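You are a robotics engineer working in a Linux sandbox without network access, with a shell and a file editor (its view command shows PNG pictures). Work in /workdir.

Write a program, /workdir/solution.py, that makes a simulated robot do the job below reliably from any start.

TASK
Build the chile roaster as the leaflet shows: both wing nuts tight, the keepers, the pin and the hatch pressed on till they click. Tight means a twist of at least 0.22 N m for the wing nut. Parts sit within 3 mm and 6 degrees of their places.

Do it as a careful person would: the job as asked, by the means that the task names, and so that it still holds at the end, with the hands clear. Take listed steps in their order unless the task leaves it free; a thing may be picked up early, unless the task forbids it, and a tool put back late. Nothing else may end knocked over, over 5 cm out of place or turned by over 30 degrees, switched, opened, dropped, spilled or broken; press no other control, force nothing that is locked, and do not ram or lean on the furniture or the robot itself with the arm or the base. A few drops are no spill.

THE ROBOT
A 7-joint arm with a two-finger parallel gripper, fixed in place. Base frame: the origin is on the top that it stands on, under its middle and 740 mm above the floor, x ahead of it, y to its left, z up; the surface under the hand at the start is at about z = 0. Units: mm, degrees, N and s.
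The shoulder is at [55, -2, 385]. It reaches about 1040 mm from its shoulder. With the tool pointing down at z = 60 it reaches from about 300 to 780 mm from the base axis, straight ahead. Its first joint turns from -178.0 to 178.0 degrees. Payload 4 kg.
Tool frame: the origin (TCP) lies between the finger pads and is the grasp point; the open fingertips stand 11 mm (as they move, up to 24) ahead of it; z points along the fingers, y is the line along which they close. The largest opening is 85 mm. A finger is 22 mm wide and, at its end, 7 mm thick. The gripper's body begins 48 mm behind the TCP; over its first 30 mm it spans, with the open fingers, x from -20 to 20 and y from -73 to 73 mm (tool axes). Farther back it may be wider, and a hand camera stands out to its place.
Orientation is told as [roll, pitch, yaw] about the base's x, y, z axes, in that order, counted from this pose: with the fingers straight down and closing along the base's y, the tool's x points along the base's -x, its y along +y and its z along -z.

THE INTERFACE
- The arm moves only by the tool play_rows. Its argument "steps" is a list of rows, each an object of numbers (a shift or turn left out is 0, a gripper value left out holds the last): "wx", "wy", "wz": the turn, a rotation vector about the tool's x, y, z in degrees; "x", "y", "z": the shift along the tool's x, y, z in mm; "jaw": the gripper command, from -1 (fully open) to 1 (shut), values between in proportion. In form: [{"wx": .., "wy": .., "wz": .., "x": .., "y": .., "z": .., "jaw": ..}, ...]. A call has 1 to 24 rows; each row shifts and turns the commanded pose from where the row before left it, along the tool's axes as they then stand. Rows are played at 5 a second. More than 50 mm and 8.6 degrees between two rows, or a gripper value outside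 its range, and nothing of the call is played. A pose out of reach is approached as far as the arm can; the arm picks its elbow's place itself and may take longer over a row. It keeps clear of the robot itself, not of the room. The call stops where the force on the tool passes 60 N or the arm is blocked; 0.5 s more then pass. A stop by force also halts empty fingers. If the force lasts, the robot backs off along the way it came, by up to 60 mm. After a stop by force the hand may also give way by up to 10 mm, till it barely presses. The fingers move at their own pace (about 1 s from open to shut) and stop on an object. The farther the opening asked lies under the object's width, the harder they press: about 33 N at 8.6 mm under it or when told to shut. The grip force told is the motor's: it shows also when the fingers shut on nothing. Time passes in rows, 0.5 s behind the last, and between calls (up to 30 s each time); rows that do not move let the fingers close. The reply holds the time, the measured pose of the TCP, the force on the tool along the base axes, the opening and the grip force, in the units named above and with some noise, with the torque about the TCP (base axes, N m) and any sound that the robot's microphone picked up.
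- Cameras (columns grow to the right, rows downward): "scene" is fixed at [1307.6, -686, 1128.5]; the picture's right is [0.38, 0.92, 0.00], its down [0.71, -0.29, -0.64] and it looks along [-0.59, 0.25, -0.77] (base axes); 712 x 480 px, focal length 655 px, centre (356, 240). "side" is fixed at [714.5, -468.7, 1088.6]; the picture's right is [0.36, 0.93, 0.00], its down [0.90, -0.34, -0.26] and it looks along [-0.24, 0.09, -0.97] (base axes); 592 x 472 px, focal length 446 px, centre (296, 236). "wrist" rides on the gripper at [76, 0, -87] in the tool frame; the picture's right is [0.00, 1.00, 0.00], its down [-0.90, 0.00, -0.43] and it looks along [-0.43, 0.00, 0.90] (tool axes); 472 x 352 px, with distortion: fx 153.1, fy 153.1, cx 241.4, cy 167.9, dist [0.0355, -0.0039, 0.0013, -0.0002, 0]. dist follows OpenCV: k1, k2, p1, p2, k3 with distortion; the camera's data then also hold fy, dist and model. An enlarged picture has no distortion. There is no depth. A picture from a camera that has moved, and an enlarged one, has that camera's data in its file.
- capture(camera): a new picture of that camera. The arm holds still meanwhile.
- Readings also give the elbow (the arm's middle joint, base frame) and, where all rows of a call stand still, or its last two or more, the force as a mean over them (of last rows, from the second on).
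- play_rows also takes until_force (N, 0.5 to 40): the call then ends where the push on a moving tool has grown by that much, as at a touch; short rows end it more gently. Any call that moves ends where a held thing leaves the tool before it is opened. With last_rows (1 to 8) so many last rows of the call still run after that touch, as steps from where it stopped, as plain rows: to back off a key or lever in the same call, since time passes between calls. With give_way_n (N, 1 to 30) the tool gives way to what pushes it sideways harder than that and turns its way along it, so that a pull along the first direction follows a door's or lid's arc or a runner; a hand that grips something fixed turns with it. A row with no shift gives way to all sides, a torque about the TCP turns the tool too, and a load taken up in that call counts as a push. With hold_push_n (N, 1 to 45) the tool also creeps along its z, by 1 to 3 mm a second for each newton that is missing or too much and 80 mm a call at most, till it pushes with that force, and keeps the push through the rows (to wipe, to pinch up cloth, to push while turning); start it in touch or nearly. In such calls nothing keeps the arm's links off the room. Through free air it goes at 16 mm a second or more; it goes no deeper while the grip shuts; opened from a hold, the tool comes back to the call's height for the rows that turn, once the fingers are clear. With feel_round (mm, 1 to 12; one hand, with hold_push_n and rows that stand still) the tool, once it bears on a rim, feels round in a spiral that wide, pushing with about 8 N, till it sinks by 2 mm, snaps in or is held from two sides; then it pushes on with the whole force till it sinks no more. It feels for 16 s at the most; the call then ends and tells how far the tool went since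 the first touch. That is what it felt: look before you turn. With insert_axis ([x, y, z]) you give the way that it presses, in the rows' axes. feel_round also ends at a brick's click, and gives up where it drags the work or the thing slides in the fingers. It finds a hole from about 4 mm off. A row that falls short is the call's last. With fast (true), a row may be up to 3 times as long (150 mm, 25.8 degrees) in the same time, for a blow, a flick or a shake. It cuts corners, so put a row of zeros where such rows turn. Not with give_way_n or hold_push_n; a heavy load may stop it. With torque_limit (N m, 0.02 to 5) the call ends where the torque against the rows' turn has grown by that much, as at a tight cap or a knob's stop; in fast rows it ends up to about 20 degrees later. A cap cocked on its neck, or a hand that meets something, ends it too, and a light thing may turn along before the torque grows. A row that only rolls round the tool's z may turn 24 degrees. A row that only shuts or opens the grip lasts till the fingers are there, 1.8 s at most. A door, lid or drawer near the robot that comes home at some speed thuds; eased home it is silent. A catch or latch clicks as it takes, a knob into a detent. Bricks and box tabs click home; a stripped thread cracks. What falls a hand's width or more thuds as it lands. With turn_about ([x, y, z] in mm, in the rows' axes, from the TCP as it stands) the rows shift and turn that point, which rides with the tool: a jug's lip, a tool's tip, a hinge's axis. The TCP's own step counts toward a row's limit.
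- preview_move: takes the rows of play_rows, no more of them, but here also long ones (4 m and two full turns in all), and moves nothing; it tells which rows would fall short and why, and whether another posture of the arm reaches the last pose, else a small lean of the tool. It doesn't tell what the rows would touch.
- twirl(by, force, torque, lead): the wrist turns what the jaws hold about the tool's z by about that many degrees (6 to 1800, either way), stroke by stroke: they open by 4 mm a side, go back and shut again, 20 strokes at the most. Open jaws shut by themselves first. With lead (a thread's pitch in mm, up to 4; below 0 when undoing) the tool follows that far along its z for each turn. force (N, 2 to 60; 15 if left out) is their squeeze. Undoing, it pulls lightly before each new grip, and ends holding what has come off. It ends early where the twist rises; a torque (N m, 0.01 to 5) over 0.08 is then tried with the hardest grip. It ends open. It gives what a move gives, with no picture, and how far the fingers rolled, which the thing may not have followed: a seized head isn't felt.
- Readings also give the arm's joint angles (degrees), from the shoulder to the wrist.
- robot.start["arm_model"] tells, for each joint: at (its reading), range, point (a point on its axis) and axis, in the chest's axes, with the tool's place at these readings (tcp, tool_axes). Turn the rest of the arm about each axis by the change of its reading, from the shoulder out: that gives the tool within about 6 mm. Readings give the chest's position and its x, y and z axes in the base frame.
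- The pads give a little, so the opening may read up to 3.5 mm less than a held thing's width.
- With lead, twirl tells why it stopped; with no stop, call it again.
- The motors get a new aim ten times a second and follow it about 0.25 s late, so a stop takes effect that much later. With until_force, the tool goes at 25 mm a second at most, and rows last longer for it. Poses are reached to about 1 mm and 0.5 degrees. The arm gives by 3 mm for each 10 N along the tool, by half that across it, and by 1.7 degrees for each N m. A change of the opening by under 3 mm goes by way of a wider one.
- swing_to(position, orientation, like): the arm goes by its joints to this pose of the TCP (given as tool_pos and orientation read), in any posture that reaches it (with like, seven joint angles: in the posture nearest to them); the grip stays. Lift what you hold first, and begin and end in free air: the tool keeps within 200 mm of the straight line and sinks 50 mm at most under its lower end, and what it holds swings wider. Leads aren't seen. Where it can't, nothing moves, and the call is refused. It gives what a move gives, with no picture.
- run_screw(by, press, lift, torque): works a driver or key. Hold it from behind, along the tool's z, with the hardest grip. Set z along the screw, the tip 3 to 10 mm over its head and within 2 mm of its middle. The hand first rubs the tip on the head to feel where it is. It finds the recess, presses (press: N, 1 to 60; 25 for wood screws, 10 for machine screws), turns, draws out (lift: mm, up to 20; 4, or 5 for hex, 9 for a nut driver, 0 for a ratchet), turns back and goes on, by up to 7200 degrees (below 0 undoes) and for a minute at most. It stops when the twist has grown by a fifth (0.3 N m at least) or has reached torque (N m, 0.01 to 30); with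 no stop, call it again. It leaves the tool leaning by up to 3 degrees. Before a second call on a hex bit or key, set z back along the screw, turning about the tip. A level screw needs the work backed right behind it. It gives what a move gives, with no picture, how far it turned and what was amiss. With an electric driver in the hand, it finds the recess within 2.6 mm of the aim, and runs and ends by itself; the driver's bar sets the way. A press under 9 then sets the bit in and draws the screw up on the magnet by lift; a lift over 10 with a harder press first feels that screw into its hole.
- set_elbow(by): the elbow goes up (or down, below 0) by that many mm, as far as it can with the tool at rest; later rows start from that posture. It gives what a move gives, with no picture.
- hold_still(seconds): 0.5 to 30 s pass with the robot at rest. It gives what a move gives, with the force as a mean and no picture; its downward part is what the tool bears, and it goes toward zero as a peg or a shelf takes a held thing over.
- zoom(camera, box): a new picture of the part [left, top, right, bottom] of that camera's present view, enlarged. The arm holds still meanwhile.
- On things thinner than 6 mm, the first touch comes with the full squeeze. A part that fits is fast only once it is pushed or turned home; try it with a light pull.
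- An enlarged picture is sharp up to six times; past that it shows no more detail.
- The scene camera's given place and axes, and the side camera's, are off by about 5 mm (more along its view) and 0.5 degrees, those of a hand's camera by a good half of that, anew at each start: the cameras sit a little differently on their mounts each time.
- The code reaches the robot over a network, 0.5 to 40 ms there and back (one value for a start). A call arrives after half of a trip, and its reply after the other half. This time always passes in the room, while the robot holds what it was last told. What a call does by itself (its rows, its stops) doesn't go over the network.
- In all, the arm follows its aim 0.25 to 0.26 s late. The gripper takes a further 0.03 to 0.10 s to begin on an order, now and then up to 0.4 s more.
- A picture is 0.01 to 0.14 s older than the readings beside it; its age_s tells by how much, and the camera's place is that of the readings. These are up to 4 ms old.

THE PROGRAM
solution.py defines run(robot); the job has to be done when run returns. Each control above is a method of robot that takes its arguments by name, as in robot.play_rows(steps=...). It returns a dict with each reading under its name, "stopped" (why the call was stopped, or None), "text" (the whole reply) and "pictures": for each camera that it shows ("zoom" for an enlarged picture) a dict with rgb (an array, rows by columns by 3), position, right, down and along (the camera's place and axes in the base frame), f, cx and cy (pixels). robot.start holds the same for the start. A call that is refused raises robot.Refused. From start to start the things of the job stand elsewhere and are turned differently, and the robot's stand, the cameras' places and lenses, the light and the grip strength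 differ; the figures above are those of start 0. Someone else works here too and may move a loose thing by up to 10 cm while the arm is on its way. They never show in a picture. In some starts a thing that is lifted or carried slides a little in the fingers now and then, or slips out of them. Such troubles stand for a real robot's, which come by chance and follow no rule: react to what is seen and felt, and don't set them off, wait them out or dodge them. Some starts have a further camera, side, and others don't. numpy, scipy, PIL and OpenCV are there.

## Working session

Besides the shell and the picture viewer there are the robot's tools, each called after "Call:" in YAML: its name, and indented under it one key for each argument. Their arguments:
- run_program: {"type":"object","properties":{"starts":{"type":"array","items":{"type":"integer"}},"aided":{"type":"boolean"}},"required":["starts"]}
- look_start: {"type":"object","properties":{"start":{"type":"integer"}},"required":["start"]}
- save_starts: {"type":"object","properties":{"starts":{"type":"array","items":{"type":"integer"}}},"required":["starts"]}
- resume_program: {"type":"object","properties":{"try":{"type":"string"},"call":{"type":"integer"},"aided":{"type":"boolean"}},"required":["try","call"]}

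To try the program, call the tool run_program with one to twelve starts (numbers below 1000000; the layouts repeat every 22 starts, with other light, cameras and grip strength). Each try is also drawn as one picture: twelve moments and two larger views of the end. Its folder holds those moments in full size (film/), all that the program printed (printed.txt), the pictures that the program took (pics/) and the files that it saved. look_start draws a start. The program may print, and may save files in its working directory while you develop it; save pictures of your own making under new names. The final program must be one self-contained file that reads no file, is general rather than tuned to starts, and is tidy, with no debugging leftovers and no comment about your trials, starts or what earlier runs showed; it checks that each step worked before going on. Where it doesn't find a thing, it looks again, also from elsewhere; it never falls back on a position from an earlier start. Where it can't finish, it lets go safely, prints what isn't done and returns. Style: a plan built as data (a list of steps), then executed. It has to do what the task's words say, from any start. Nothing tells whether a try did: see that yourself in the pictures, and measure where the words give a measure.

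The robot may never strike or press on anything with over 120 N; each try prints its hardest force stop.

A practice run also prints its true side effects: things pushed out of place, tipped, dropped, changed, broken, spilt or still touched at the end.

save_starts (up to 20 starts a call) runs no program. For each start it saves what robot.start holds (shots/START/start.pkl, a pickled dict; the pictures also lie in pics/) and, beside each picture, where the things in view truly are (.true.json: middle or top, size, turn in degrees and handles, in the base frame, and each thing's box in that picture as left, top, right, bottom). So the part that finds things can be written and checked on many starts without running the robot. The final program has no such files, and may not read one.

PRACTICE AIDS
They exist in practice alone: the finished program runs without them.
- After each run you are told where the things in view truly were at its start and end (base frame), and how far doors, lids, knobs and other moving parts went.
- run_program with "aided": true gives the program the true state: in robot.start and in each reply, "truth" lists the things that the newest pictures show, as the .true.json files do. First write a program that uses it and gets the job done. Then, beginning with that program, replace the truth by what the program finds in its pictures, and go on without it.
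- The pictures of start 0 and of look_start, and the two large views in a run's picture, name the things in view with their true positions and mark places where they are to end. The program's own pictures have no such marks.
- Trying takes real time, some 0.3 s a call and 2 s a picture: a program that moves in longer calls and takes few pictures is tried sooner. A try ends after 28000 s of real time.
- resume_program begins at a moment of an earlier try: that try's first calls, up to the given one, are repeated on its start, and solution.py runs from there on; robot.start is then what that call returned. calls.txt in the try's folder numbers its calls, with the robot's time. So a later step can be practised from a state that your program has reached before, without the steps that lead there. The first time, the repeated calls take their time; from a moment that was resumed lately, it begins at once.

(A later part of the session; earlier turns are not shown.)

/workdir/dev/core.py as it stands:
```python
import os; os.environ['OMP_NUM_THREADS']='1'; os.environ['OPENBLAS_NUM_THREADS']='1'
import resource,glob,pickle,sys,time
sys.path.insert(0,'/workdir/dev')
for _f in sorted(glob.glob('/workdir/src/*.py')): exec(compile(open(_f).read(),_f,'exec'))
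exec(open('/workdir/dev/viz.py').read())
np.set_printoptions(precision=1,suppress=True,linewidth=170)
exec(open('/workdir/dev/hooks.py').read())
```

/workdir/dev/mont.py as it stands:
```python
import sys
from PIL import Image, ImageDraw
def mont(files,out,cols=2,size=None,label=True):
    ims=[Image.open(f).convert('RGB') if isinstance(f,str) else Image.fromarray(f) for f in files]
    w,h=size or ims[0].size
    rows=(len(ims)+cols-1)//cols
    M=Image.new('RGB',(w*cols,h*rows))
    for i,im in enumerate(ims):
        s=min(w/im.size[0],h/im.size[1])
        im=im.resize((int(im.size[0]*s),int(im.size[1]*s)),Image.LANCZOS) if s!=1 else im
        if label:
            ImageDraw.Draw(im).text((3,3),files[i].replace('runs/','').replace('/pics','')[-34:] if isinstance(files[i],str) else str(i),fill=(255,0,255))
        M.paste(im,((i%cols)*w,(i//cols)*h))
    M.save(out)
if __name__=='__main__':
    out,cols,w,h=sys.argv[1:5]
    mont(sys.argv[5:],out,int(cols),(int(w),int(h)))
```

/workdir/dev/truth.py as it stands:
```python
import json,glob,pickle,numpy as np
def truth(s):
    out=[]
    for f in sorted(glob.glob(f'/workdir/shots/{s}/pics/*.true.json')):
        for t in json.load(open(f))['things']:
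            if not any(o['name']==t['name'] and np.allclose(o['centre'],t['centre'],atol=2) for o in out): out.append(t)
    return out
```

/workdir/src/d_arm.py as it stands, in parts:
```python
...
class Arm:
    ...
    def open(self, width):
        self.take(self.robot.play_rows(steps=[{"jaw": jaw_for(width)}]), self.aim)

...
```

```bash
cd /workdir && python dev/mont.py /tmp/m.jpg 2 700 350 runs/038_start100/fit020.jpg runs/038_start100/fit022.jpg runs/038_start100/fit051.jpg runs/038_start100/fit016.jpg; grep -v " spot \| closer \| build \| align \| calibrate " runs/038_start100/log.txt | grep -v "d \[-\?0 -\?0 -\?0\] r" | cut -c1-170 | sed -n '/CHECKPOINT crank/,$p' | head -90
```

```text
531 CHECKPOINT crank 530.9 cpu 133 rss 363
533 fit77 drum d [-0.39 0.61 0.05] r [-2.02 -0 0.04] sup 0.97 959
533 route crank 1.73 lean 14.88 15.24 22.2 22 True
542 fit78 crank d [-0.04 0.23 0.01] r [0.02 -0.06 0.14] sup 0.93 178
548 gripped 22.1 22.2 [0.47 -0.68 -0.37] [-0.06 -0.09 0.14]
559 fit80 crank d [0.34 0.14 -1.34] r [-1.61 1.08 0.69] sup 0.83 293
562 over (38.04 [0.03 0.52 -0.28])
564 pushed 3 (31.94 [0.04 0.66 -0.39]) [-1.7 0.3 0] 22.1 the force on the tool changed by ()
564 slid (31.94 [0.04 0.66 -0.39])
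566 fit82 crank d [0.02 -0.01 -0.95] r [-0.22 0.46 -0.05] sup 0.76 291
570 over (37.77 [0.02 0.44 0.36])
571 pushed 3 (32.05 [-0.07 -1.24 0.17]) [-1.7 -0.7 1.1] 22.1 the force on the tool changed by ()
571 slid (32.05 [-0.07 -1.24 0.17])
574 fit84 crank d [0.22 0.02 0.34] r [0.22 -0.15 -0] sup 0.76 291
578 over (37.88 [0.02 0.4 -0.5])
579 pushed 3 (31.99 [0.04 0.71 0.48]) [0.5 0.5 -1.7] 22.1 the force on the tool changed by ()
579 slid (31.99 [0.04 0.71 0.48])
580 SETBACK crank the crank doesn't go in
593 pushed 2.5 (2.27 [0.08 -1.2 0]) [-0.2 -0.7 0] 22.1  the force on the tool changed b ()
597 fit85 crank d [-0.46 -1.1 0] r [0.02 0.02 0.81] sup 0.61 176
606 CHECKPOINT crank 606.1 cpu 142 rss 363
612 fit92 drum d [-0.71 -0.44 0.04] r [-0.41 0.01 -0.1] sup 0.96 1040
612 route crank 2.24 lean 0.12 2.45 18.4 22 True
619 fit93 crank d [-0.09 0.35 0] r [0 -0.01 -0.75] sup 0.59 175
625 gripped 18.6 18.4 [-0.69 -0.32 -0.2] [0.05 -0.23 0.07]
637 fit95 crank d [0.35 0.3 0.18] r [1.03 -0.7 -0.52] sup 0.69 309
637 fit96 crank d [2.31 0.47 -0.48] r [0.66 -17.08 -3.35] sup 0.54 339
637 fit97 crank d [-2.55 0.21 0.65] r [0.5 10.26 -0.82] sup 0.48 324
637 fit98 crank d [0.06 0.1 4.81] r [0.48 -6.14 -1.95] sup 0.51 359
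637 fit99 crank d [3.1 0.09 6.63] r [1.25 -14.57 -2.01] sup 0.51 350
637 fit100 crank d [-2.88 0.15 4.36] r [0.67 8.87 -0.91] sup 0.45 326
641 over (38.45 [0.03 0.6 0.73])
643 pushed 3 (35.03 [0.01 0.29 0.72]) [-0.5 0.1 -0.3] 18.6 the force on the tool changed by ()
643 slid (35.03 [0.01 0.29 0.72])
645 fit102 crank d [0.06 0.23 0.12] r [0.53 -0.22 -0.04] sup 0.66 309
645 fit103 crank d [2.13 0.42 -0.08] r [0.52 -18 -3.05] sup 0.57 343
645 fit104 crank d [-2.84 0.22 0.94] r [0.73 10.81 0.2] sup 0.47 320
645 fit105 crank d [-0.73 0.27 5.73] r [1.1 -6.67 -2.09] sup 0.54 356
645 fit106 crank d [2.93 -0.19 6.95] r [0.38 -14.6 -1.4] sup 0.54 357
645 fit107 crank d [-3.08 0.01 4.45] r [-0.1 10.93 -0.6] sup 0.42 319
649 over (37.73 [0.02 0.38 -0.84])
651 pushed 3 (35.33 [-0.03 -0.58 -0.28]) [-2.8 -0.5 -0.6] 18.6 the force on the tool changed by ()
651 slid (35.33 [-0.03 -0.58 -0.28])
653 fit109 crank d [-0.22 0.46 -0.04] r [1.81 0.21 -0.27] sup 0.66 308
653 fit110 crank d [1.87 0.11 -0.2] r [0.51 -17.89 -2.39] sup 0.57 347
653 fit111 crank d [-2.58 0.53 0.66] r [1.86 9.37 -0.53] sup 0.53 326
653 fit112 crank d [-0.98 0.3 5.6] r [3.16 -6.25 -1.73] sup 0.64 337
653 fit113 crank d [2.69 -0.07 6.68] r [1.94 -14.09 -1.57] sup 0.57 353
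653 fit114 crank d [-2.93 0.18 5.13] r [1.23 9.62 -0.94] sup 0.43 322
653 SETBACK crank the crank has slid too far in the fingers
670 pushed 2.5 (-0.11 [0.91 0.23 0]) [0 0.6 0.3] 18.6  the force on the tool changed b ()
673 fit115 crank d [-0.06 0.11 -0] r [0 -0.01 -0.34] sup 0.61 199
684 CHECKPOINT crank 683.8 cpu 154 rss 363
690 fit122 drum d [-0.31 0.12 0.04] r [-0.23 -0 -0.04] sup 0.94 1033
690 route crank 2.71 lean 0.12 2.68 18.4 22 True
697 fit123 crank d [0.12 -0.12 0] r [-0 -0.01 -0.17] sup 0.61 178
702 gripped 18.3 18.4 [0.35 -0.08 -0.1] [0.16 0.13 0.15]
714 fit125 crank d [0.18 0.3 0.02] r [1.27 -0.33 -0.73] sup 0.64 309
714 fit126 crank d [1.07 0.42 -1.78] r [0.16 -13.22 -3.39] sup 0.55 344
714 fit127 crank d [-1.89 0.24 1.71] r [1.32 9.62 -0.68] sup 0.48 317
714 fit128 crank d [-0.07 0.15 2.05] r [1.04 -2.38 -0.69] sup 0.6 310
714 fit129 crank d [2.29 0.2 6.36] r [1.78 -12.92 -2.2] sup 0.48 357
714 fit130 crank d [-1.08 0.08 4.57] r [0.65 12.09 -1.26] sup 0.43 322
719 over (37.83 [-0.02 -0.31 0.3])
720 pushed 3 (34.9 [-0.05 -0.84 -0.51]) [-1.3 -1.5 0] 18.3 the force on the tool changed by ()
720 slid (34.9 [-0.05 -0.84 -0.51])
723 fit132 crank d [0.27 0.67 0.11] r [1.53 -0.01 -0.46] sup 0.61 310
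723 fit133 crank d [1.71 0.48 -0.12] r [0.85 -16.83 -3.24] sup 0.54 354
723 fit134 crank d [-1.69 0.52 0.74] r [1.01 7.49 -0.57] sup 0.48 326
723 fit135 crank d [-0.32 0.29 4.74] r [1.99 -5.57 -2.76] sup 0.48 310
723 fit136 crank d [2.21 0.22 6.35] r [1.52 -12.18 -2.04] sup 0.53 356
723 fit137 crank d [-0.14 -0.09 8.07] r [-0.16 10.68 -0.89] sup 0.41 322
727 over (37.91 [0.02 0.31 0.54])
729 pushed 3 (35.37 [-0.02 -0.3 -0.26]) [-1.2 0.2 -0.9] 18.3 the force on the tool changed by ()
729 slid (35.37 [-0.02 -0.3 -0.26])
731 fit139 crank d [-0.36 0.54 0.07] r [2.27 0.01 0.06] sup 0.71 336
731 SETBACK crank the crank has slid too far in the fingers
747 pushed 2.5 (-0.08 [0.88 -0.03 0]) [-1.2 0.3 -0.2] 18.3  the force on the tool changed b ()
751 fit140 crank d [5.45 -4.87 0] r [-0.01 -0.02 -7.5] sup 0.27 200
751 SETBACK crank the crank isn't where it was
758 CHECKPOINT crank 758.3 cpu 170 rss 363
768 fit146 drum d [-0.02 0.14 0.12] r [-0.24 -0 0.1] sup 0.91 894
768 route crank 47.69 lean 2.18 2.16 18.4 22 False
780 fit147 crank d [-0.33 -0.1 0.02] r [-0.03 0.01 -0.43] sup 0.86 183
785 gripped 18.3 18.4 [-1.64 0.59 -0.96] [-0.11 0.32 0.11]
801 pushed 2.5 (-0.14 [0.41 -0.86 0]) [-0.7 0.1 0.4] 18.3  the force on the tool changed b ()
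805 fit148 crank d [-0.96 0.54 0.01] r [0 -0.02 0.36] sup 0.91 182
805 route crank 32.08 lean 30.09 60.72 18.4 22 False
813 fit149 crank d [-0.34 0.46 0.01] r [0.02 0.01 0.58] sup 0.89 184
818 gripped 18.8 18.4 [-0.05 -0.63 -0.88] [-0.13 0.07 0.09]
```

View /tmp/m.jpg

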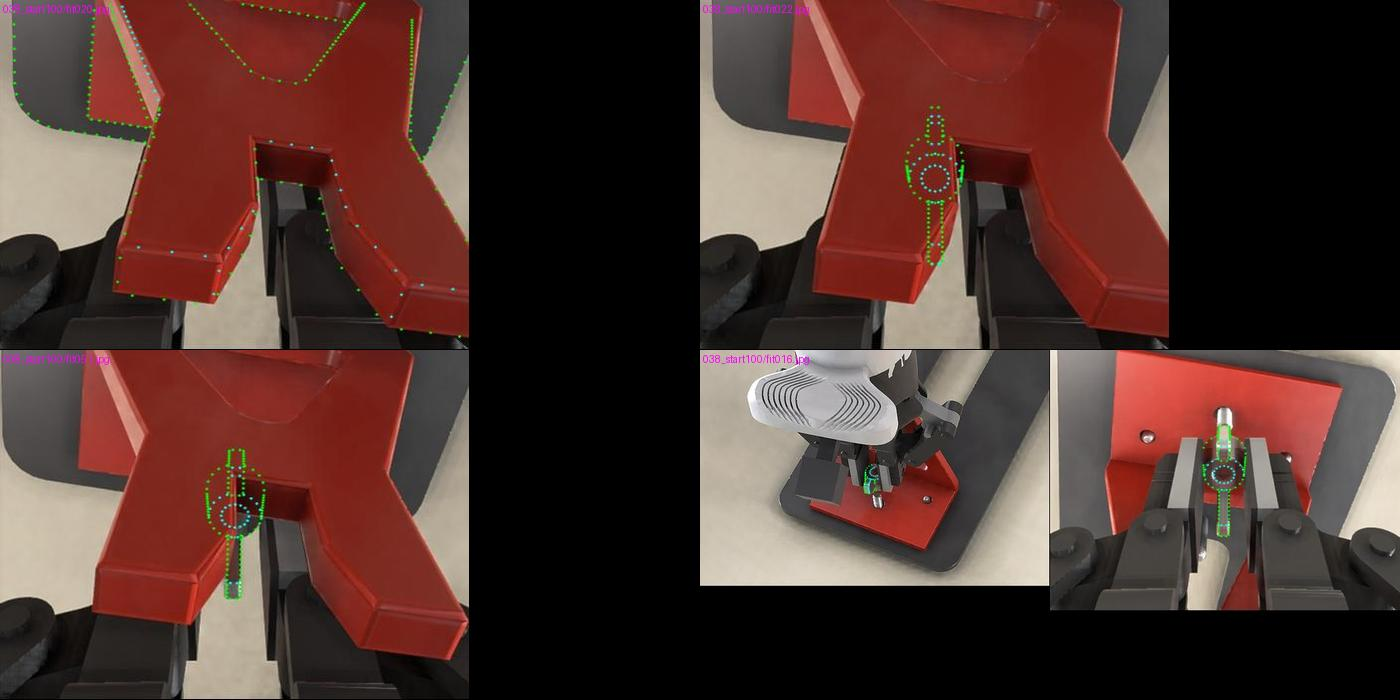

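```bash
cd /workdir && for s in 89 90 91 93 95 96; do echo == $s; sed -n '/CHECKPOINT crank/,/CHECKPOINT linch/p' runs/038_start$s/log.txt | grep " route \| over \| pushed \| slid \| sits\|SETBACK\| drum d" | grep -v "d \[-\?0 -\?0 -\?0\] r" | cut -c1-110 | head -24; done; sed -n '/^818/,/CHECKPOINT linch/p' runs/038_start100/log.txt | grep " route \| over \| pushed \| slid \| sits\|SETBACK" | cut -c1-110
```

```text
== 89
551 fit79 drum d [-0.26 -0.17 0.02] r [-2.04 -0 0.03] sup 0.63 1056
551 route crank 1.72 lean 14.94 15.07 22.2 22 True
578 SETBACK crank the crank has slid too far in the fingers
589 pushed 2.5 (0.05 [-0.04 -0.26 0]) [0.3 -0.2 -0.6] 22.1  the force on the tool changed b (snap)
606 fit90 drum d [-0.05 0.4 0.01] r [-0.49 -0.01 0.01] sup 0.7 1061
606 route crank 2.1 lean 0.16 2.69 22.2 22 True
625 SETBACK crank the crank has slid too far in the fingers
635 pushed 2.5 (-1.25 [-0.45 0.03 0]) [-0.6 0.3 0.3] 21.9  the force on the tool changed b (snap)
653 fit101 drum d [0.01 0.07 0] r [0.32 -0.01 0.02] sup 0.73 1060
653 route crank 2.22 lean 14.81 15.08 22.2 22 True
676 over (37.53 [-0.1 0.59 0.19])
678 pushed 3 (30.71 [-0.01 0.09 0.32]) [0.1 0 -3] 22.3 the force on the tool changed by ()
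678 slid (30.71 [-0.01 0.09 0.32])
684 over (37.4 [0.04 -0.23 -0.95])
688 pushed 3 (-0.6 [-0.01 0.05 -1.28]) [-0.1 -0.1 0] 22.3 None ()
690 slid (-0.71 [-0.02 0.13 -0.78])
695 sits 4.05 4.79 ()
695 SETBACK crank the crank doesn't sit right
706 fit114 drum d [-0.21 -0.43 0.07] r [2.75 0.02 -0.05] sup 0.95 1033
706 route crank 3.07 lean 4.36 0.39 18.4 22 True
724 over (37.81 [0.07 -0.39 -0.42])
728 pushed 3 (-1.35 [-0.03 0.2 0.54]) [-0.3 0.7 -0.6] 18.9 None ()
730 slid (0.04 [-0.06 0.38 0.04])
735 sits 4.95 4.68 ()
== 90
371 fit45 drum d [-0.69 -0.29 0.07] r [4.88 0 0.02] sup 0.93 915
371 route crank 2.47 lean 14.92 15.72 22.2 22 True
398 over (37.81 [0.02 -0.92 -0.73])
400 pushed 3 (32.2 [0.01 -0.54 -0.12]) [-0.9 0.6 0.9] 21.9 the force on the tool changed by ()
400 slid (32.2 [0.01 -0.54 -0.12])
406 over (37.87 [-0.01 0.47 -0.36])
410 pushed 3 (1.28 [0 -0.08 0.07]) [0.2 1 -0.3] 21.9 None ()
412 slid (-0.12 [0.01 -0.51 0.07])
417 sits 2.03 7.12 ()
417 SETBACK crank the crank doesn't sit right
427 fit58 drum d [1.05 0.25 0.04] r [-5.58 0.01 0.04] sup 0.95 938
427 route crank 2.73 lean 4.91 0.69 18.4 22 True
455 over (38.15 [-0.01 0.42 0.4])
458 pushed 3 (-0.45 [0 -0.05 1.12]) [-0.1 0.4 -1.1] 18.2 None ()
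461 slid (-0.35 [0 0.02 1.12])
466 sits 2.62 3.57 ()
== 91
398 fit45 drum d [-0.55 -0.37 0] r [1.64 0 -0.1] sup 0.72 975
398 route crank 1.99 lean 14.91 15.1 22.2 22 True
428 over (37.62 [-0.02 -0.29 -0.17])
429 pushed 3 (31.41 [0.04 0.49 -0.32]) [-0.6 0.3 -1.3] 22.1 the force on the tool changed by ()
429 slid (31.41 [0.04 0.49 -0.32])
435 over (38.2 [-0.03 -0.33 -0.18])
439 pushed 3 (0.57 [-0.12 -1.43 0.51]) [-0.6 0 -0.5] 22.1 None ()
441 slid (-0.48 [-0.07 -0.84 0.31])
446 sits 2.16 4.83 ()
== 93
436 fit57 drum d [0 0.48 -0] r [3.95 -0 -0] sup 0.61 996
436 route crank 2.16 lean 14.94 15.36 22.2 22 True
462 over (38.46 [-0 -0.16 -0.2])
464 pushed 3 (31.87 [0.01 0.79 0.02]) [-0.4 0.2 0.8] 21.8 the force on the tool changed by ()
464 slid (31.87 [0.01 0.79 0.02])
470 over (38.27 [-0 -0.47 0.24])
474 pushed 3 (0.06 [-0.01 -0.86 0.14]) [-0.4 0 -1.3] 21.8 None ()
476 slid (-0.53 [-0 -0.16 -0.06])
481 sits 3.49 5.54 ()
== 95
454 fit57 drum d [-0.31 -0.02 0.14] r [2.61 0 0.08] sup 0.97 861
454 route crank 43.39 lean 2.17 2.16 15 22 False
482 pushed 2.5 (0.03 [0.57 -0.36 0]) [-0.7 -0.3 0.5] 16.1  the force on the tool changed b (snap)
487 route crank 27.54 lean 30.04 60.72 18.4 22 False
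515 pushed 2.5 (-0.46 [-0.06 -0.71 0]) [0 -0.3 0.2] 18.5  the force on the tool changed b (snap)
519 route crank 5.11 lean 33.04 45.06 22.2 22 True
557 over (37.63 [0.17 0.17 0.39])
561 pushed 3 (-0.98 [0.32 0.33 -0.01]) [1.1 -0.3 -1.2] 21.9 None ()
563 slid (0.58 [0.26 0.27 -0.22])
569 sits 3.22 5.31 ()
== 96
406 fit47 drum d [0.91 -0.33 -0] r [2.74 0.01 0.01] sup 0.65 805
406 route crank 1.65 lean 14.88 15.22 22.2 22 True
433 over (37.26 [-0 -0.22 0.3])
436 pushed 3 (0.69 [0.01 1.52 0.48]) [0.5 0.5 -2.7] 21.9 None ()
439 slid (-0.04 [0 1.02 0.11])
444 sits 2.29 3.83 ()
842 pushed 2.5 (2.05 [0 -0.46 0]) [0.3 0.4 0] 18.8  the force on the tool changed b ()
846 route crank 9.41 lean 40.04 67.48 18.4 22 True
874 over (37.8 [0.02 0.29 -0.06])
877 pushed 3 (-0.01 [0.06 1.06 -0.28]) [-0.2 0.2 -2] 18.5 None ()
880 slid (-0.04 [0.06 1.12 -0.01])
885 sits 4.49 5.05 ()
885 SETBACK crank the crank doesn't sit right
900 route crank 3.11 lean 6.32 2.08 18.4 22 True
919 over (38.06 [-0.02 -0.28 0.06])
922 pushed 3 (18.2 [-0.03 -0.52 1.03]) [-0.5 -0.6 1.1] 18.9  the force on the tool changed b ()
922 slid (18.2 [-0.03 -0.52 1.03])
928 over (38.18 [0.03 0.46 0.08])
930 pushed 3 (32.44 [-0.05 -0.78 0.03]) [-0.1 0 -0.3] 18.9 the force on the tool changed by ()
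930 slid (32.44 [-0.05 -0.78 0.03])
936 over (38.66 [-0.02 -0.39 -0.11])
937 pushed 3 (32.27 [0.04 0.7 0.05]) [-2.4 0.3 0.8] 18.9 the force on the tool changed by ()
937 slid (32.27 [0.04 0.7 0.05])
939 SETBACK crank the crank doesn't go in
943 pushed 2.5 (34.1 [-0.07 -1.28 -0.74]) [-0.1 0.3 0.2] 18.9  the force on the tool changed b ()
947 SETBACK crank the crank isn't where it was
963 route crank 29.39 lean 30.11 60.72 18.4 22 False
994 pushed 2.5 (0.29 [-0.3 -0.41 0]) [0.6 -0.4 -0.5] 18.8  the force on the tool changed b ()
998 route crank 5.69 lean 35 50.83 18.4 22 True
1035 over (38.52 [0.02 0.28 -0.36])
1038 pushed 3 (-1.21 [-0.03 -0.44 0.12]) [0.2 -0.5 -1.4] 18.4 None ()
1041 slid (0.09 [0.01 0.14 0.63])
1046 sits 2.67 3.85 ()
```

```bash
cd /workdir && python dev/mont.py /tmp/m.jpg 1 1416 352 runs/038_start100/fit080.jpg runs/038_start100/fit085.jpg runs/038_start100/fit095.jpg
```

```text
(no output)
```

View /tmp/m.jpg

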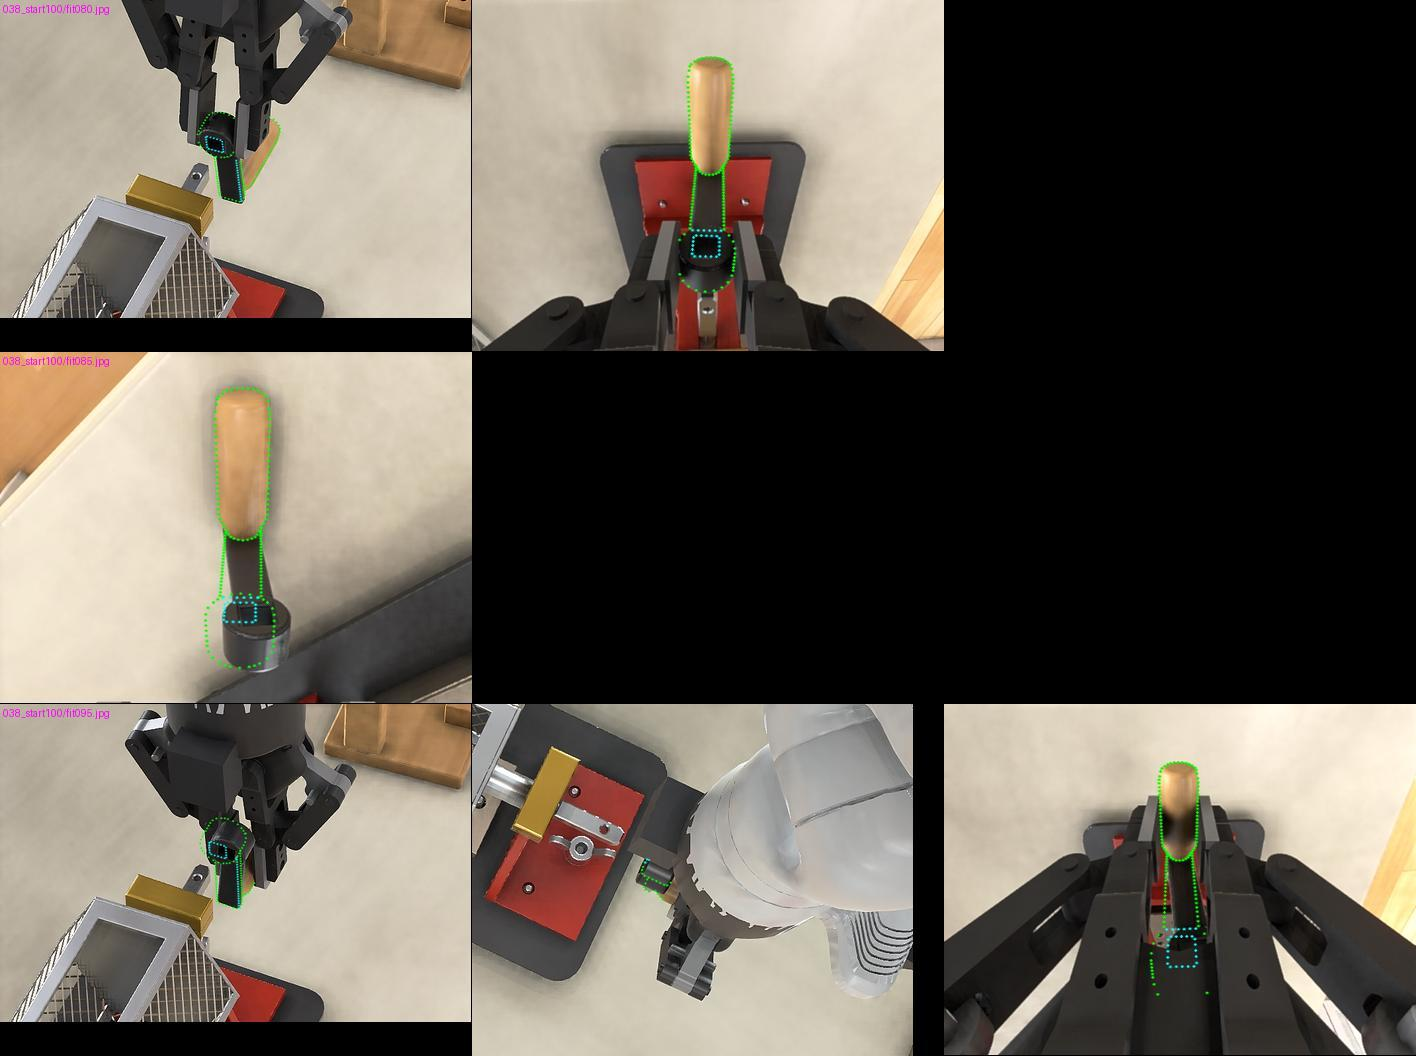

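```bash
cd /workdir && python - <<'E'
import re,glob,collections
S=collections.defaultdict(list);I=collections.defaultdict(list);C=collections.defaultdict(list)
for p in sorted(glob.glob('runs/038_start*/log.txt')):
    L=[l for l in open(p) if ' build ' not in l]
    for i,l in enumerate(L):
        for key,D in ((' over ',S),(' sits ',I),(' gripped ',C)):
            if key in l:
                j=i-1;f=[]
                while ' fit' in L[j]: f.append(L[j]); j-=1
                if f:
                    m=[(float(x.split()[-2]),int(x.split()[-1])) for x in f]
                    D[f[0].split()[2]].append('%.2f/%d'%max(m))
for n,D in (('in hand',S),('inspect',I),('confirm',C)):
    print(n)
    for k,v in D.items(): print(' ',k,len(v),' '.join(sorted(v)[:9]),'| minN',min(int(x.split('/')[1]) for x in v))
E
sed -n '/CHECKPOINT linch/,$p' runs/038_start93/log.txt | grep -v " spot \| closer \| build \| align " | grep -v "d \[-\?0 -\?0 -\?0\] r" | cut -c1-150 | head -40; sed -n '/CHECKPOINT crank/,$p' runs/038_start89/log.txt | head -9 | cut -c1-150
```

```text
in hand
  upright 14 0.85/717 0.86/778 0.87/637 0.88/592 0.89/563 0.89/772 0.89/778 0.90/810 0.91/625 | minN 563
  nut 14 0.87/142 0.90/10 0.92/145 0.93/40 0.96/214 0.96/252 0.97/129 0.97/152 0.97/62 | minN 10
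  spreader 7 0.96/444 0.98/582 0.99/657 0.99/662 0.99/678 1.00/594 1.00/635 | minN 444
  drum 7 0.91/865 0.93/664 0.95/689 0.95/809 0.95/863 0.96/746 0.97/842 | minN 664
  keeper 14 0.93/219 0.94/185 0.94/222 0.96/159 0.96/213 0.99/189 0.99/190 0.99/199 0.99/226 | minN 159
  crank 25 0.61/310 0.64/309 0.66/309 0.69/309 0.75/445 0.76/291 0.76/291 0.76/321 0.77/229 | minN 175
  pin 8 0.44/259 0.49/274 0.72/280 0.95/115 0.95/148 0.97/150 0.97/65 1.00/67 | minN 65
  hatch 5 0.91/412 0.94/340 0.98/356 0.99/345 0.99/507 | minN 340
inspect
  upright 14 0.90/1007 0.90/1014 0.91/1007 0.91/926 0.92/682 0.92/964 0.93/656 0.93/718 0.93/912 | minN 656
  nut 14 0.95/308 0.95/381 0.96/262 0.96/368 0.96/397 0.96/500 0.97/151 0.97/227 0.97/281 | minN 151
  spreader 7 0.98/647 0.99/731 0.99/749 0.99/784 1.00/579 1.00/647 1.00/686 | minN 579
  drum 7 0.93/1015 0.93/902 0.94/837 0.96/931 0.97/714 0.97/869 0.97/957 | minN 714
  keeper 14 0.95/342 0.95/391 0.96/373 0.97/236 0.97/273 0.97/318 0.98/231 0.99/238 0.99/357 | minN 215
  crank 11 0.85/305 0.88/355 0.89/418 0.90/390 0.90/460 0.92/422 0.93/141 0.94/235 0.94/404 | minN 141
  pin 5 0.94/125 0.95/110 0.95/150 0.96/114 0.96/164 | minN 110
  hatch 5 0.90/393 0.96/417 0.97/416 0.99/351 0.99/630 | minN 351
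confirm
  upright 14 0.96/277 0.98/261 0.98/279 0.99/279 0.99/279 0.99/279 0.99/279 0.99/279 0.99/280 | minN 261
  nut 20 0.93/136 0.94/136 0.94/136 0.96/136 0.96/136 0.96/169 0.97/136 0.97/136 0.98/163 | minN 136
  spreader 10 0.97/304 0.99/288 0.99/288 0.99/288 0.99/288 1.00/285 1.00/285 1.00/288 1.00/288 | minN 285
  drum 7 0.89/353 0.93/351 0.93/352 0.93/355 0.94/352 0.96/351 0.98/321 | minN 321
  keeper 14 0.99/126 1.00/108 1.00/126 1.00/126 1.00/126 1.00/126 1.00/126 1.00/126 1.00/126 | minN 86
  crank 22 0.59/175 0.61/178 0.72/117 0.73/93 0.86/183 0.86/197 0.89/184 0.89/184 0.91/345 | minN 91
  pin 14 0.94/96 0.95/130 0.96/130 0.97/104 0.98/130 0.98/130 0.98/130 0.98/54 0.98/55 | minN 28
  hatch 5 0.99/204 0.99/204 1.00/204 1.00/204 1.00/204 | minN 204
481 CHECKPOINT linch pin 481.1 cpu 118 rss 299
483 fit66 drum d [-1.02 0 0.04] r [-2.71 -0 0.07] sup 0.9 1010
483 route pin 11.41 lean 30 59.86 14 22 True
493 fit67 pin d [0.35 0.46 -0.01] r [-0.01 -0.01 1] sup 0.94 96
498 gripped 13.7 14 [-0.21 0.21 -0.16] [-0.24 0.03 0.51]
514 fit69 pin d [-0.16 -0.24 0.46] r [0.39 -3.45 -0.66] sup 0.72 280
518 over (18.37 [-0.86 -0.2 0.01])
519 pushed 4 (17.91 [-0.39 0.01 0]) [-0.9 -0.3 -0.5] 13.7 the force on the tool changed by ()
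525 felt (-8.91 [-2.35 0.33 -0]) [-1.35 0.09 3.79] stopped in row 5: it sank and bears again, or is held from two sides; the commanded pose is now the
526 pushed 10 (-8.91 [-2.25 0.33 -0]) [0.1 -0.8 3] 13.7 None ()
526 pushed 16 (-9.6 [-1.85 0.68 -0.01]) [-1.1 -0.1 11.3] 13.7 None ()
528 pushed 26 (-17.41 [-1.18 2.17 -0.04]) [-1.7 -0.6 15.3] 13 None ()
532 fit71 pin d [-1.16 0.09 -3.35] r [-0.02 2.29 0.17] sup 0.44 259
532 fit72 pin d [-8.8 0.2 -2.68] r [0.03 -12.32 0.11] sup 0.43 285
532 fit73 pin d [6.74 -0.09 -3.89] r [-0.11 17.32 0.58] sup 0.4 227
532 fit74 pin d [7.02 0.01 8.53] r [-0.87 -2.02 1.23] sup 0.39 261
532 fit75 pin d [0.27 0 7.62] r [-0.27 -18.3 -0.15] sup 0.34 281
532 fit76 pin d [12.31 -0.22 1.19] r [-0.63 10.44 0.76] sup 0.32 236
536 over (17.12 [-0.17 0.23 -0])
539 pushed 4 (-4.4 [0.8 0.73 -0.02]) [-0.3 0 1.3] 13 None ()
540 pushed 10 (-9.81 [0.52 0.22 -0.01]) [-0.1 -0.6 1.1] 13 None ()
540 pushed 16 (-12.32 [0.72 -0.02 -0]) [0.1 0.6 1.6] 13 None ()
542 pushed 26 (-15.04 [1.02 0.52 -0.01]) [-1.5 -0.8 11.7] 13 None ()
545 fit78 pin d [-0.02 0.22 -0.57] r [0.23 -1 -0.21] sup 0.44 257
545 fit79 pin d [-6.91 0.25 -2.23] r [-0.12 -16.04 0.42] sup 0.49 274
545 fit80 pin d [6.39 -0.14 -1.12] r [-0.07 11.79 0.09] sup 0.41 231
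545 fit81 pin d [6.5 0.01 5.06] r [-0.45 -1.58 0.63] sup 0.42 265
545 fit82 pin d [-1.1 0.38 0.84] r [0.04 -8.53 0.33] sup 0.45 259
545 fit83 pin d [12.52 0.07 4.82] r [-0.96 9.87 1.85] sup 0.32 243
550 over (16.96 [-0.13 -1.08 0.02])
552 pushed 4 (-4.28 [0.25 0.06 -0]) [-0.8 0 0.9] 13 None ()
553 pushed 10 (-7.99 [0.93 -0.18 0]) [-0.3 -0.4 4.6] 12.8 None ()
554 pushed 16 (-8.98 [-0.11 0.83 -0.02]) [-2.4 0.2 11.3] 12.8 None ()
556 pushed 26 (-17.45 [1.14 0.88 -0.02]) [-0.9 -0.5 15.7] 9.2 None ()
558 SETBACK linch pin the pin doesn't go in
559 SETBACK linch pin there is no free way for the arm
561 SETBACK linch pin there is no free way for the arm
562 SETBACK linch pin there is no free way for the arm
564 SETBACK linch pin there is no free way for the arm
566 SETBACK linch pin there is no free way for the arm
549 CHECKPOINT crank 549.1 cpu 146 rss 327
551 fit78 build d [0.26 -0.07 0] r [0 0 -0.19] sup 0.87 2506
551 fit79 drum d [-0.26 -0.17 0.02] r [-2.04 -0 0.03] sup 0.63 1056
551 route crank 1.72 lean 14.94 15.07 22.2 22 True
563 fit80 crank d [-0.32 -0.62 0.01] r [-0.09 0.05 1.28] sup 1 93
569 gripped 22.1 22.2 [0.19 0.25 0.25] [0.09 -0.06 0.4]
578 fit81 build d [-0.61 -0.19 0] r [-0 0 -0.09] sup 0.92 655
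578 fit82 crank d [-1.34 -0.42 -0.47] r [-0.63 -0.61 0.01] sup 0.93 228
578 SETBACK crank the crank has slid too far in the fingers
```

```bash
cd /workdir && sed -n '/CHECKPOINT flame/,/CHECKPOINT drum/p' runs/038_start89/log.txt | grep -v " build \| align " | grep -v "d \[-\?0 -\?0 -\?0\] r" | cut -c1-150 | head -40; cat dev/dry.py; ls runs/038_start89 | grep -v "fit\|ck_"; tail -25 runs/038_start91/printed.txt | cut -c1-250
```

```text
221 CHECKPOINT flame spreader 220.9 cpu 86 rss 327
240 SETBACK flame spreader no grip leads the spreader to its place
250 spot spreader 0.82 [724.37 410.03 8.02] [-0 0 1]
250 CHECKPOINT flame spreader 250.1 cpu 98 rss 327
271 SETBACK flame spreader no grip leads the spreader to its place
280 spot spreader 0.8 [719.39 406.82 8.02] [-0 0 1]
280 CHECKPOINT flame spreader 280.1 cpu 109 rss 327
301 SETBACK flame spreader no grip leads the spreader to its place
310 spot spreader 0.81 [705.92 395.34 8.02] [-0 0 1]
310 CHECKPOINT flame spreader 310.2 cpu 121 rss 327
331 SETBACK flame spreader no grip leads the spreader to its place
341 spot spreader 0.83 [686.68 408.27 8.02] [0 -0 1]
341 CHECKPOINT flame spreader 340.6 cpu 132 rss 327
341 route spreader 22.57 lean 14.99 15 53.8 22 False
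360 fit56 spreader d [-0.99 -0.4 -0.05] r [0.02 -0 -0.01] sup 0.97 304
365 gripped 53.8 53.8 [-0.22 -0.66 -0.33] [0.01 0.05 0.29]
381 pushed 2.5 (-0 [0.2 -0.37 0]) [0.4 0.6 -2.1] 53.8  the force on the tool changed b ()
385 fit57 spreader d [-1.24 0.85 -0] r [0.01 0.05 -0.08] sup 0.91 304
385 route spreader 1.44 lean 0.05 0.18 53.8 22 True
397 fit58 spreader d [-0.87 -0.19 -0.01] r [0.01 -0.03 0.05] sup 0.99 288
403 gripped 54 53.8 [1.1 0.23 0.12] [-0.08 -0.06 0.48]
417 fit60 spreader d [-1.13 -0.86 -0.13] r [-0.83 -0.08 -0.1] sup 0.99 678
421 over (15.66 [0.14 -0.08 -0])
423 pushed 4 (0.46 [-0.03 -0.02 0]) [-0.7 -0.3 -1.7] 54 the force on the tool changed by ()
428 fit62 spreader d [0.12 0.21 0.18] r [-0.45 0.06 0.07] sup 0.99 784
428 sits 0.47 0.45 ()
428 CHECKPOINT drum 428.1 cpu 138 rss 327
"""dry run: planning only, with a kinematic stand-in for the robot"""
exec(open('/workdir/dev/core.py').read())
from truth import truth
import traceback
class Again(Exception): pass
class Fake:
    class Refused(Exception): pass
    def __init__(s,start): s.start=start; s.t=0
    def reply(s,stopped=None):
        o=Rotation.from_matrix((s.pose@DOWN)[:3,:3]).as_euler('xyz',degrees=True)
        return dict(time=s.t,tool_pos=s.pose[:3,3].tolist(),orientation=o.tolist(),ft_force=[0,0,0],wrist_torque=[0,0,0],width=s.width,stopped=stopped,text='',**{'joint angles':list(s.q)})
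    def check(s,what):
        c=s.f.cell; sh=[(hand_at(s.width),s.pose)]
        r=c.room(sh,1,s.skip())
        if c.held and not s.inserting: r=min(r,c.room([(c.held.shape,s.pose@c.in_hand)],1,[t for t in c.things if apart(c.held.pose,s.pose@c.in_hand)[0]<45 and False]) if apart(s.f.source.pose,s.pose@c.in_hand)[0]>s.f.source.stroke+5 else 1)
        if r<0.3:
            s.warn.add(f'{s.step}:{what}:touch')
            note('TOUCH',what,r,[(t.kind,gap(*sh[0],t.shape,t.pose,3),c.held and gap(c.held.shape,s.pose@c.in_hand,t.shape,t.pose,3)) for t in c.things if t is not c.held and min(gap(*sh[0],t.shape,t.pose,3),gap(c.held.shape,s.pose@c.in_hand,t.shape,t.pose,3) if c.held else 3)<1])
        if not c.arm_is_free(s.q,60): s.warn.add(f'{s.step}:{what}:arm')
    def skip(s): return s.target
    def play_rows(s,steps,**o):
        assert 1<=len(steps)<=24
        for r in steps:
            d=np.array([r.get(k,0) for k in 'xyz']); w=np.array([r.get(k,0) for k in ('wx','wy','wz')]); m=3 if o.get('fast') else 1
            assert norm(d)<=50*m and (norm(w)<=8.6*m or norm(w[:2])<1e-3 and abs(w[2])<=24),(r,o)
            s.pose=s.pose@shift(d)@turn(w); s.t+=max(.2,norm(d)/25 if 'until_force' in o else 0)
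            if 'jaw' in r: s.width=max((1-r['jaw'])*42.5,s.stop_at if r['jaw']>0.99 or s.width>=s.stop_at>0 else 0)
            q=posture(s.pose)
            if q is None: s.warn.add(f'{s.step}:unreach'); note('UNREACH',s.q,s.pose[:3,3])
            else:
                if abs(roll(q)-roll(s.q))>100: s.warn.add(f'{s.step}:rolljump'); note('ROLLJUMP',s.q,q)
                if norm(q-s.q)>100: note('JUMP',s.q,q,sys._getframe(2).f_code.co_name,sys._getframe(3).f_code.co_name)
                s.q=min(q,flipped(q),key=lambda x:norm(x-s.q))
            if norm(d)+norm(w)>0: s.check(sys._getframe(3).f_code.co_name+'/'+sys._getframe(4).f_code.co_name)
        s.t+=.5
        return s.reply()
    def swing_to(s,position,orientation,like):
        s.t+=np.abs(np.array(like)-s.q).max()/25+.5; s.q=np.array(like); s.pose=link_poses(s.q)[2]
        s.pose=placed(ORIGIN,position); s.pose[:3,:3]=Rotation.from_euler('xyz',orientation,degrees=True).as_matrix()@DOWN[:3,:3]
        return s.reply()
def setup(layout,ck=None):
    run=[r for r in sorted(glob.glob('runs/03[5-9]_start*')) if int(r.split('start')[1])%22==layout][0]
    d=pickle.load(open(ck or sorted(glob.glob(run+'/ck_*.pkl'))[0],'rb'))
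    r=Fake(d['start']); f=Fitter(r); restore(f,d); f.cell.note_table(); r.f=f; r.pose=d['aim']; r.q=posture(r.pose); r.width=85.; r.stop_at=0; r.warn=set(); r.target=[]; r.inserting=False; r.step=''; r.routes=[]
    f.arm.take(r.reply(),r.pose); _F[0]=f
    e=f.eyes; e.confirm=lambda t:None; e.sight=lambda:None
    e.examine=lambda t:e.come_to_see(t)
    def inspect(t,st): t.pose=st.pose; e.come_to_see(t); r.inserting=False; r.target=[]
    e.inspect=inspect
    pick=f.pick
    def pick2(t): r.stop_at=f.grip.width; r.target=[t]; r.inserting=False; r.routes.append(f"{angle_between((t.pose@f.grip.pose)[:3,2],-Z):.0f}>{angle_between((f.goal.pose@f.grip.pose)[:3,2],-Z):.0f}"); pick(t)
    f.pick=pick2
    def push(st,force,past):
        r.inserting=True; f.arm.line(shift(st.way*f.offset(st)[0])@f.arm.aim,2.5,until_force=force); f.arm.sounds=['snap']; return 0
    f.push=push
    shove=f.shove
    def shove2(ts):
        r.stop_at=0; r.target=list(ts); n=len(f.cell.things); s=[(t,next(f.shoves(t),None)) for t in ts]; shove(ts)
        if len(f.cell.things)<n:
            t,(tool,mv)=[x for x in s if x[1] is not None][0]; t.pose=shift(mv-7*unit(mv))@t.pose; f.cell.things.append(t); r.routes.append(f'shove{angle_between(tool[:3,2],-Z):.0f}/{angle_between(mv,(SHOULDER-t.middle)*(1,1,0)):.0f}'); raise Again()
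    f.shove=shove2
    return r,f
def nutjob(r,f,step,seat):
    nut=f.parts[step.nut]; j=NutJob(f,nut); j.look=lambda:True; j.total=0; n=0; used=collections.Counter(); r.target=[nut]; r.inserting=True
    stroke=j.stroke
    while j.total<400 and n<25:
        j.find_nut(); h,a,b=j.best_stroke(False); r.stop_at=3 if h.bears==SNUG else 14; stroke(h,a,b); n+=1
    out=f'{n/j.total*180:.1f}/half'
    bad=''
    for a in range(-90,90,15):
        nut.pose=j.seat@turn(Z,a)
        try: h,s0,s1=j.best_stroke(True); bad+=('P' if h.press else 'T' if h.bears==TIGHT else 'c' if h.gain>=0 else 'h').swapcase() if s0-s1+min(0,h.gain)<25 else ('P' if h.press else 'T' if h.bears==TIGHT else 'C' if h.gain>=0 else 'H')
        except Setback: bad+='-'
    f.parts[step.name]=nut
    return out+':'+bad.replace('C','C')
if __name__=='__main__':
  LOG[0]=open('/dev/null','w') if '-v' not in sys.argv else sys.stdout
  for L in [int(a) for a in sys.argv[1:] if a.isdigit()]:
    r,f=setup(L); out=[]; t0=time.time(); T=true_things(truth(L))
    err=[(min([norm((o.middle-t.middle)) for o in T if o.kind==t.kind] or [0]),t.kind) for t in f.cell.things if t.kind not in ('stand','leaflet')]
    out.append('err%.1f%s'%max(err))
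    for st in PLAN[1:]:
        r.step=st.name.replace(' ','_'); r.routes=[]; t1=time.time()
        try:
            if isinstance(st,Tighten):
                if '-n' in sys.argv: out.append(nutjob(r,f,st,0))
                else: f.parts[st.name]=f.parts[st.nut]; f.parts[st.nut].pose=f.parts[st.nut].pose@shift(0,0,-6)
            else:
                for _ in range(7):
                    with contextlib.suppress(Again): st.do(f); break
                else: raise Setback('shoves')
                out.append(st.kind[:3]+':'+','.join(r.routes))
        except Setback as e:
            out.append(f'[{st.name}: {e} {r.routes}]')
            if '-v' in sys.argv: traceback.print_exc()
            if isinstance(st,Fit):
                t=f.cell.held or [t for t in f.cell.every(st.kind) if not t.host][0]; f.cell.held=None
                t.host=f.parts[st.host]; t.pose=t.host.pose@st.place; f.parts[st.name]=t
        if time.time()-t1>8: out[-1]+=f'({time.time()-t1:.0f}s)'
    print(L,*out,f'sim {r.t:.0f}',*sorted(r.warn),flush=True)
calls.txt
film
film.png
log.txt
pics
printed.txt
solution.py
The roaster is built.
```

```bash
cd /workdir && awk '$0 ~ /./' runs/038_start89/calls.txt | sed -n 1,3p | cut -c1-200; grep -n " 23[0-9]\.[0-9]\| 26[5-9]\.[0-9]\| 270\.[0-9]" runs/038_start89/calls.txt | cut -c1-220 | head -20; python dev/dry.py 1 14 2>&1 | cut -c1-400
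```

```text
1 1.4 s play_rows
2 1.4 s zoom
3 1.5 s zoom
152:152 231.4 s swing_to
153:153 233.4 s play_rows
154:154 235.3 s play_rows
155:155 239.1 s play_rows
184:184 265.4 s play_rows
185:185 267.4 s play_rows
186:186 269.3 s play_rows
187:187 270.6 s play_rows
1 err1.4holder upr:0>0 upr:0>0 nut:0>0 nut:0>0 spr:shove40/2,30>30,0>0(8s) dru:0>0 kee:0>0 kee:15>15 cra:15>15 pin:0>0 hat:0>0 sim 359
14 err1.7crank upr:0>0 upr:15>15 nut:0>0 nut:0>0 spr:shove40/17,shove20/18,0>0(10s) dru:0>0 kee:0>0 kee:0>0 cra:15>15 pin:0>0 hat:0>0 sim 345
```

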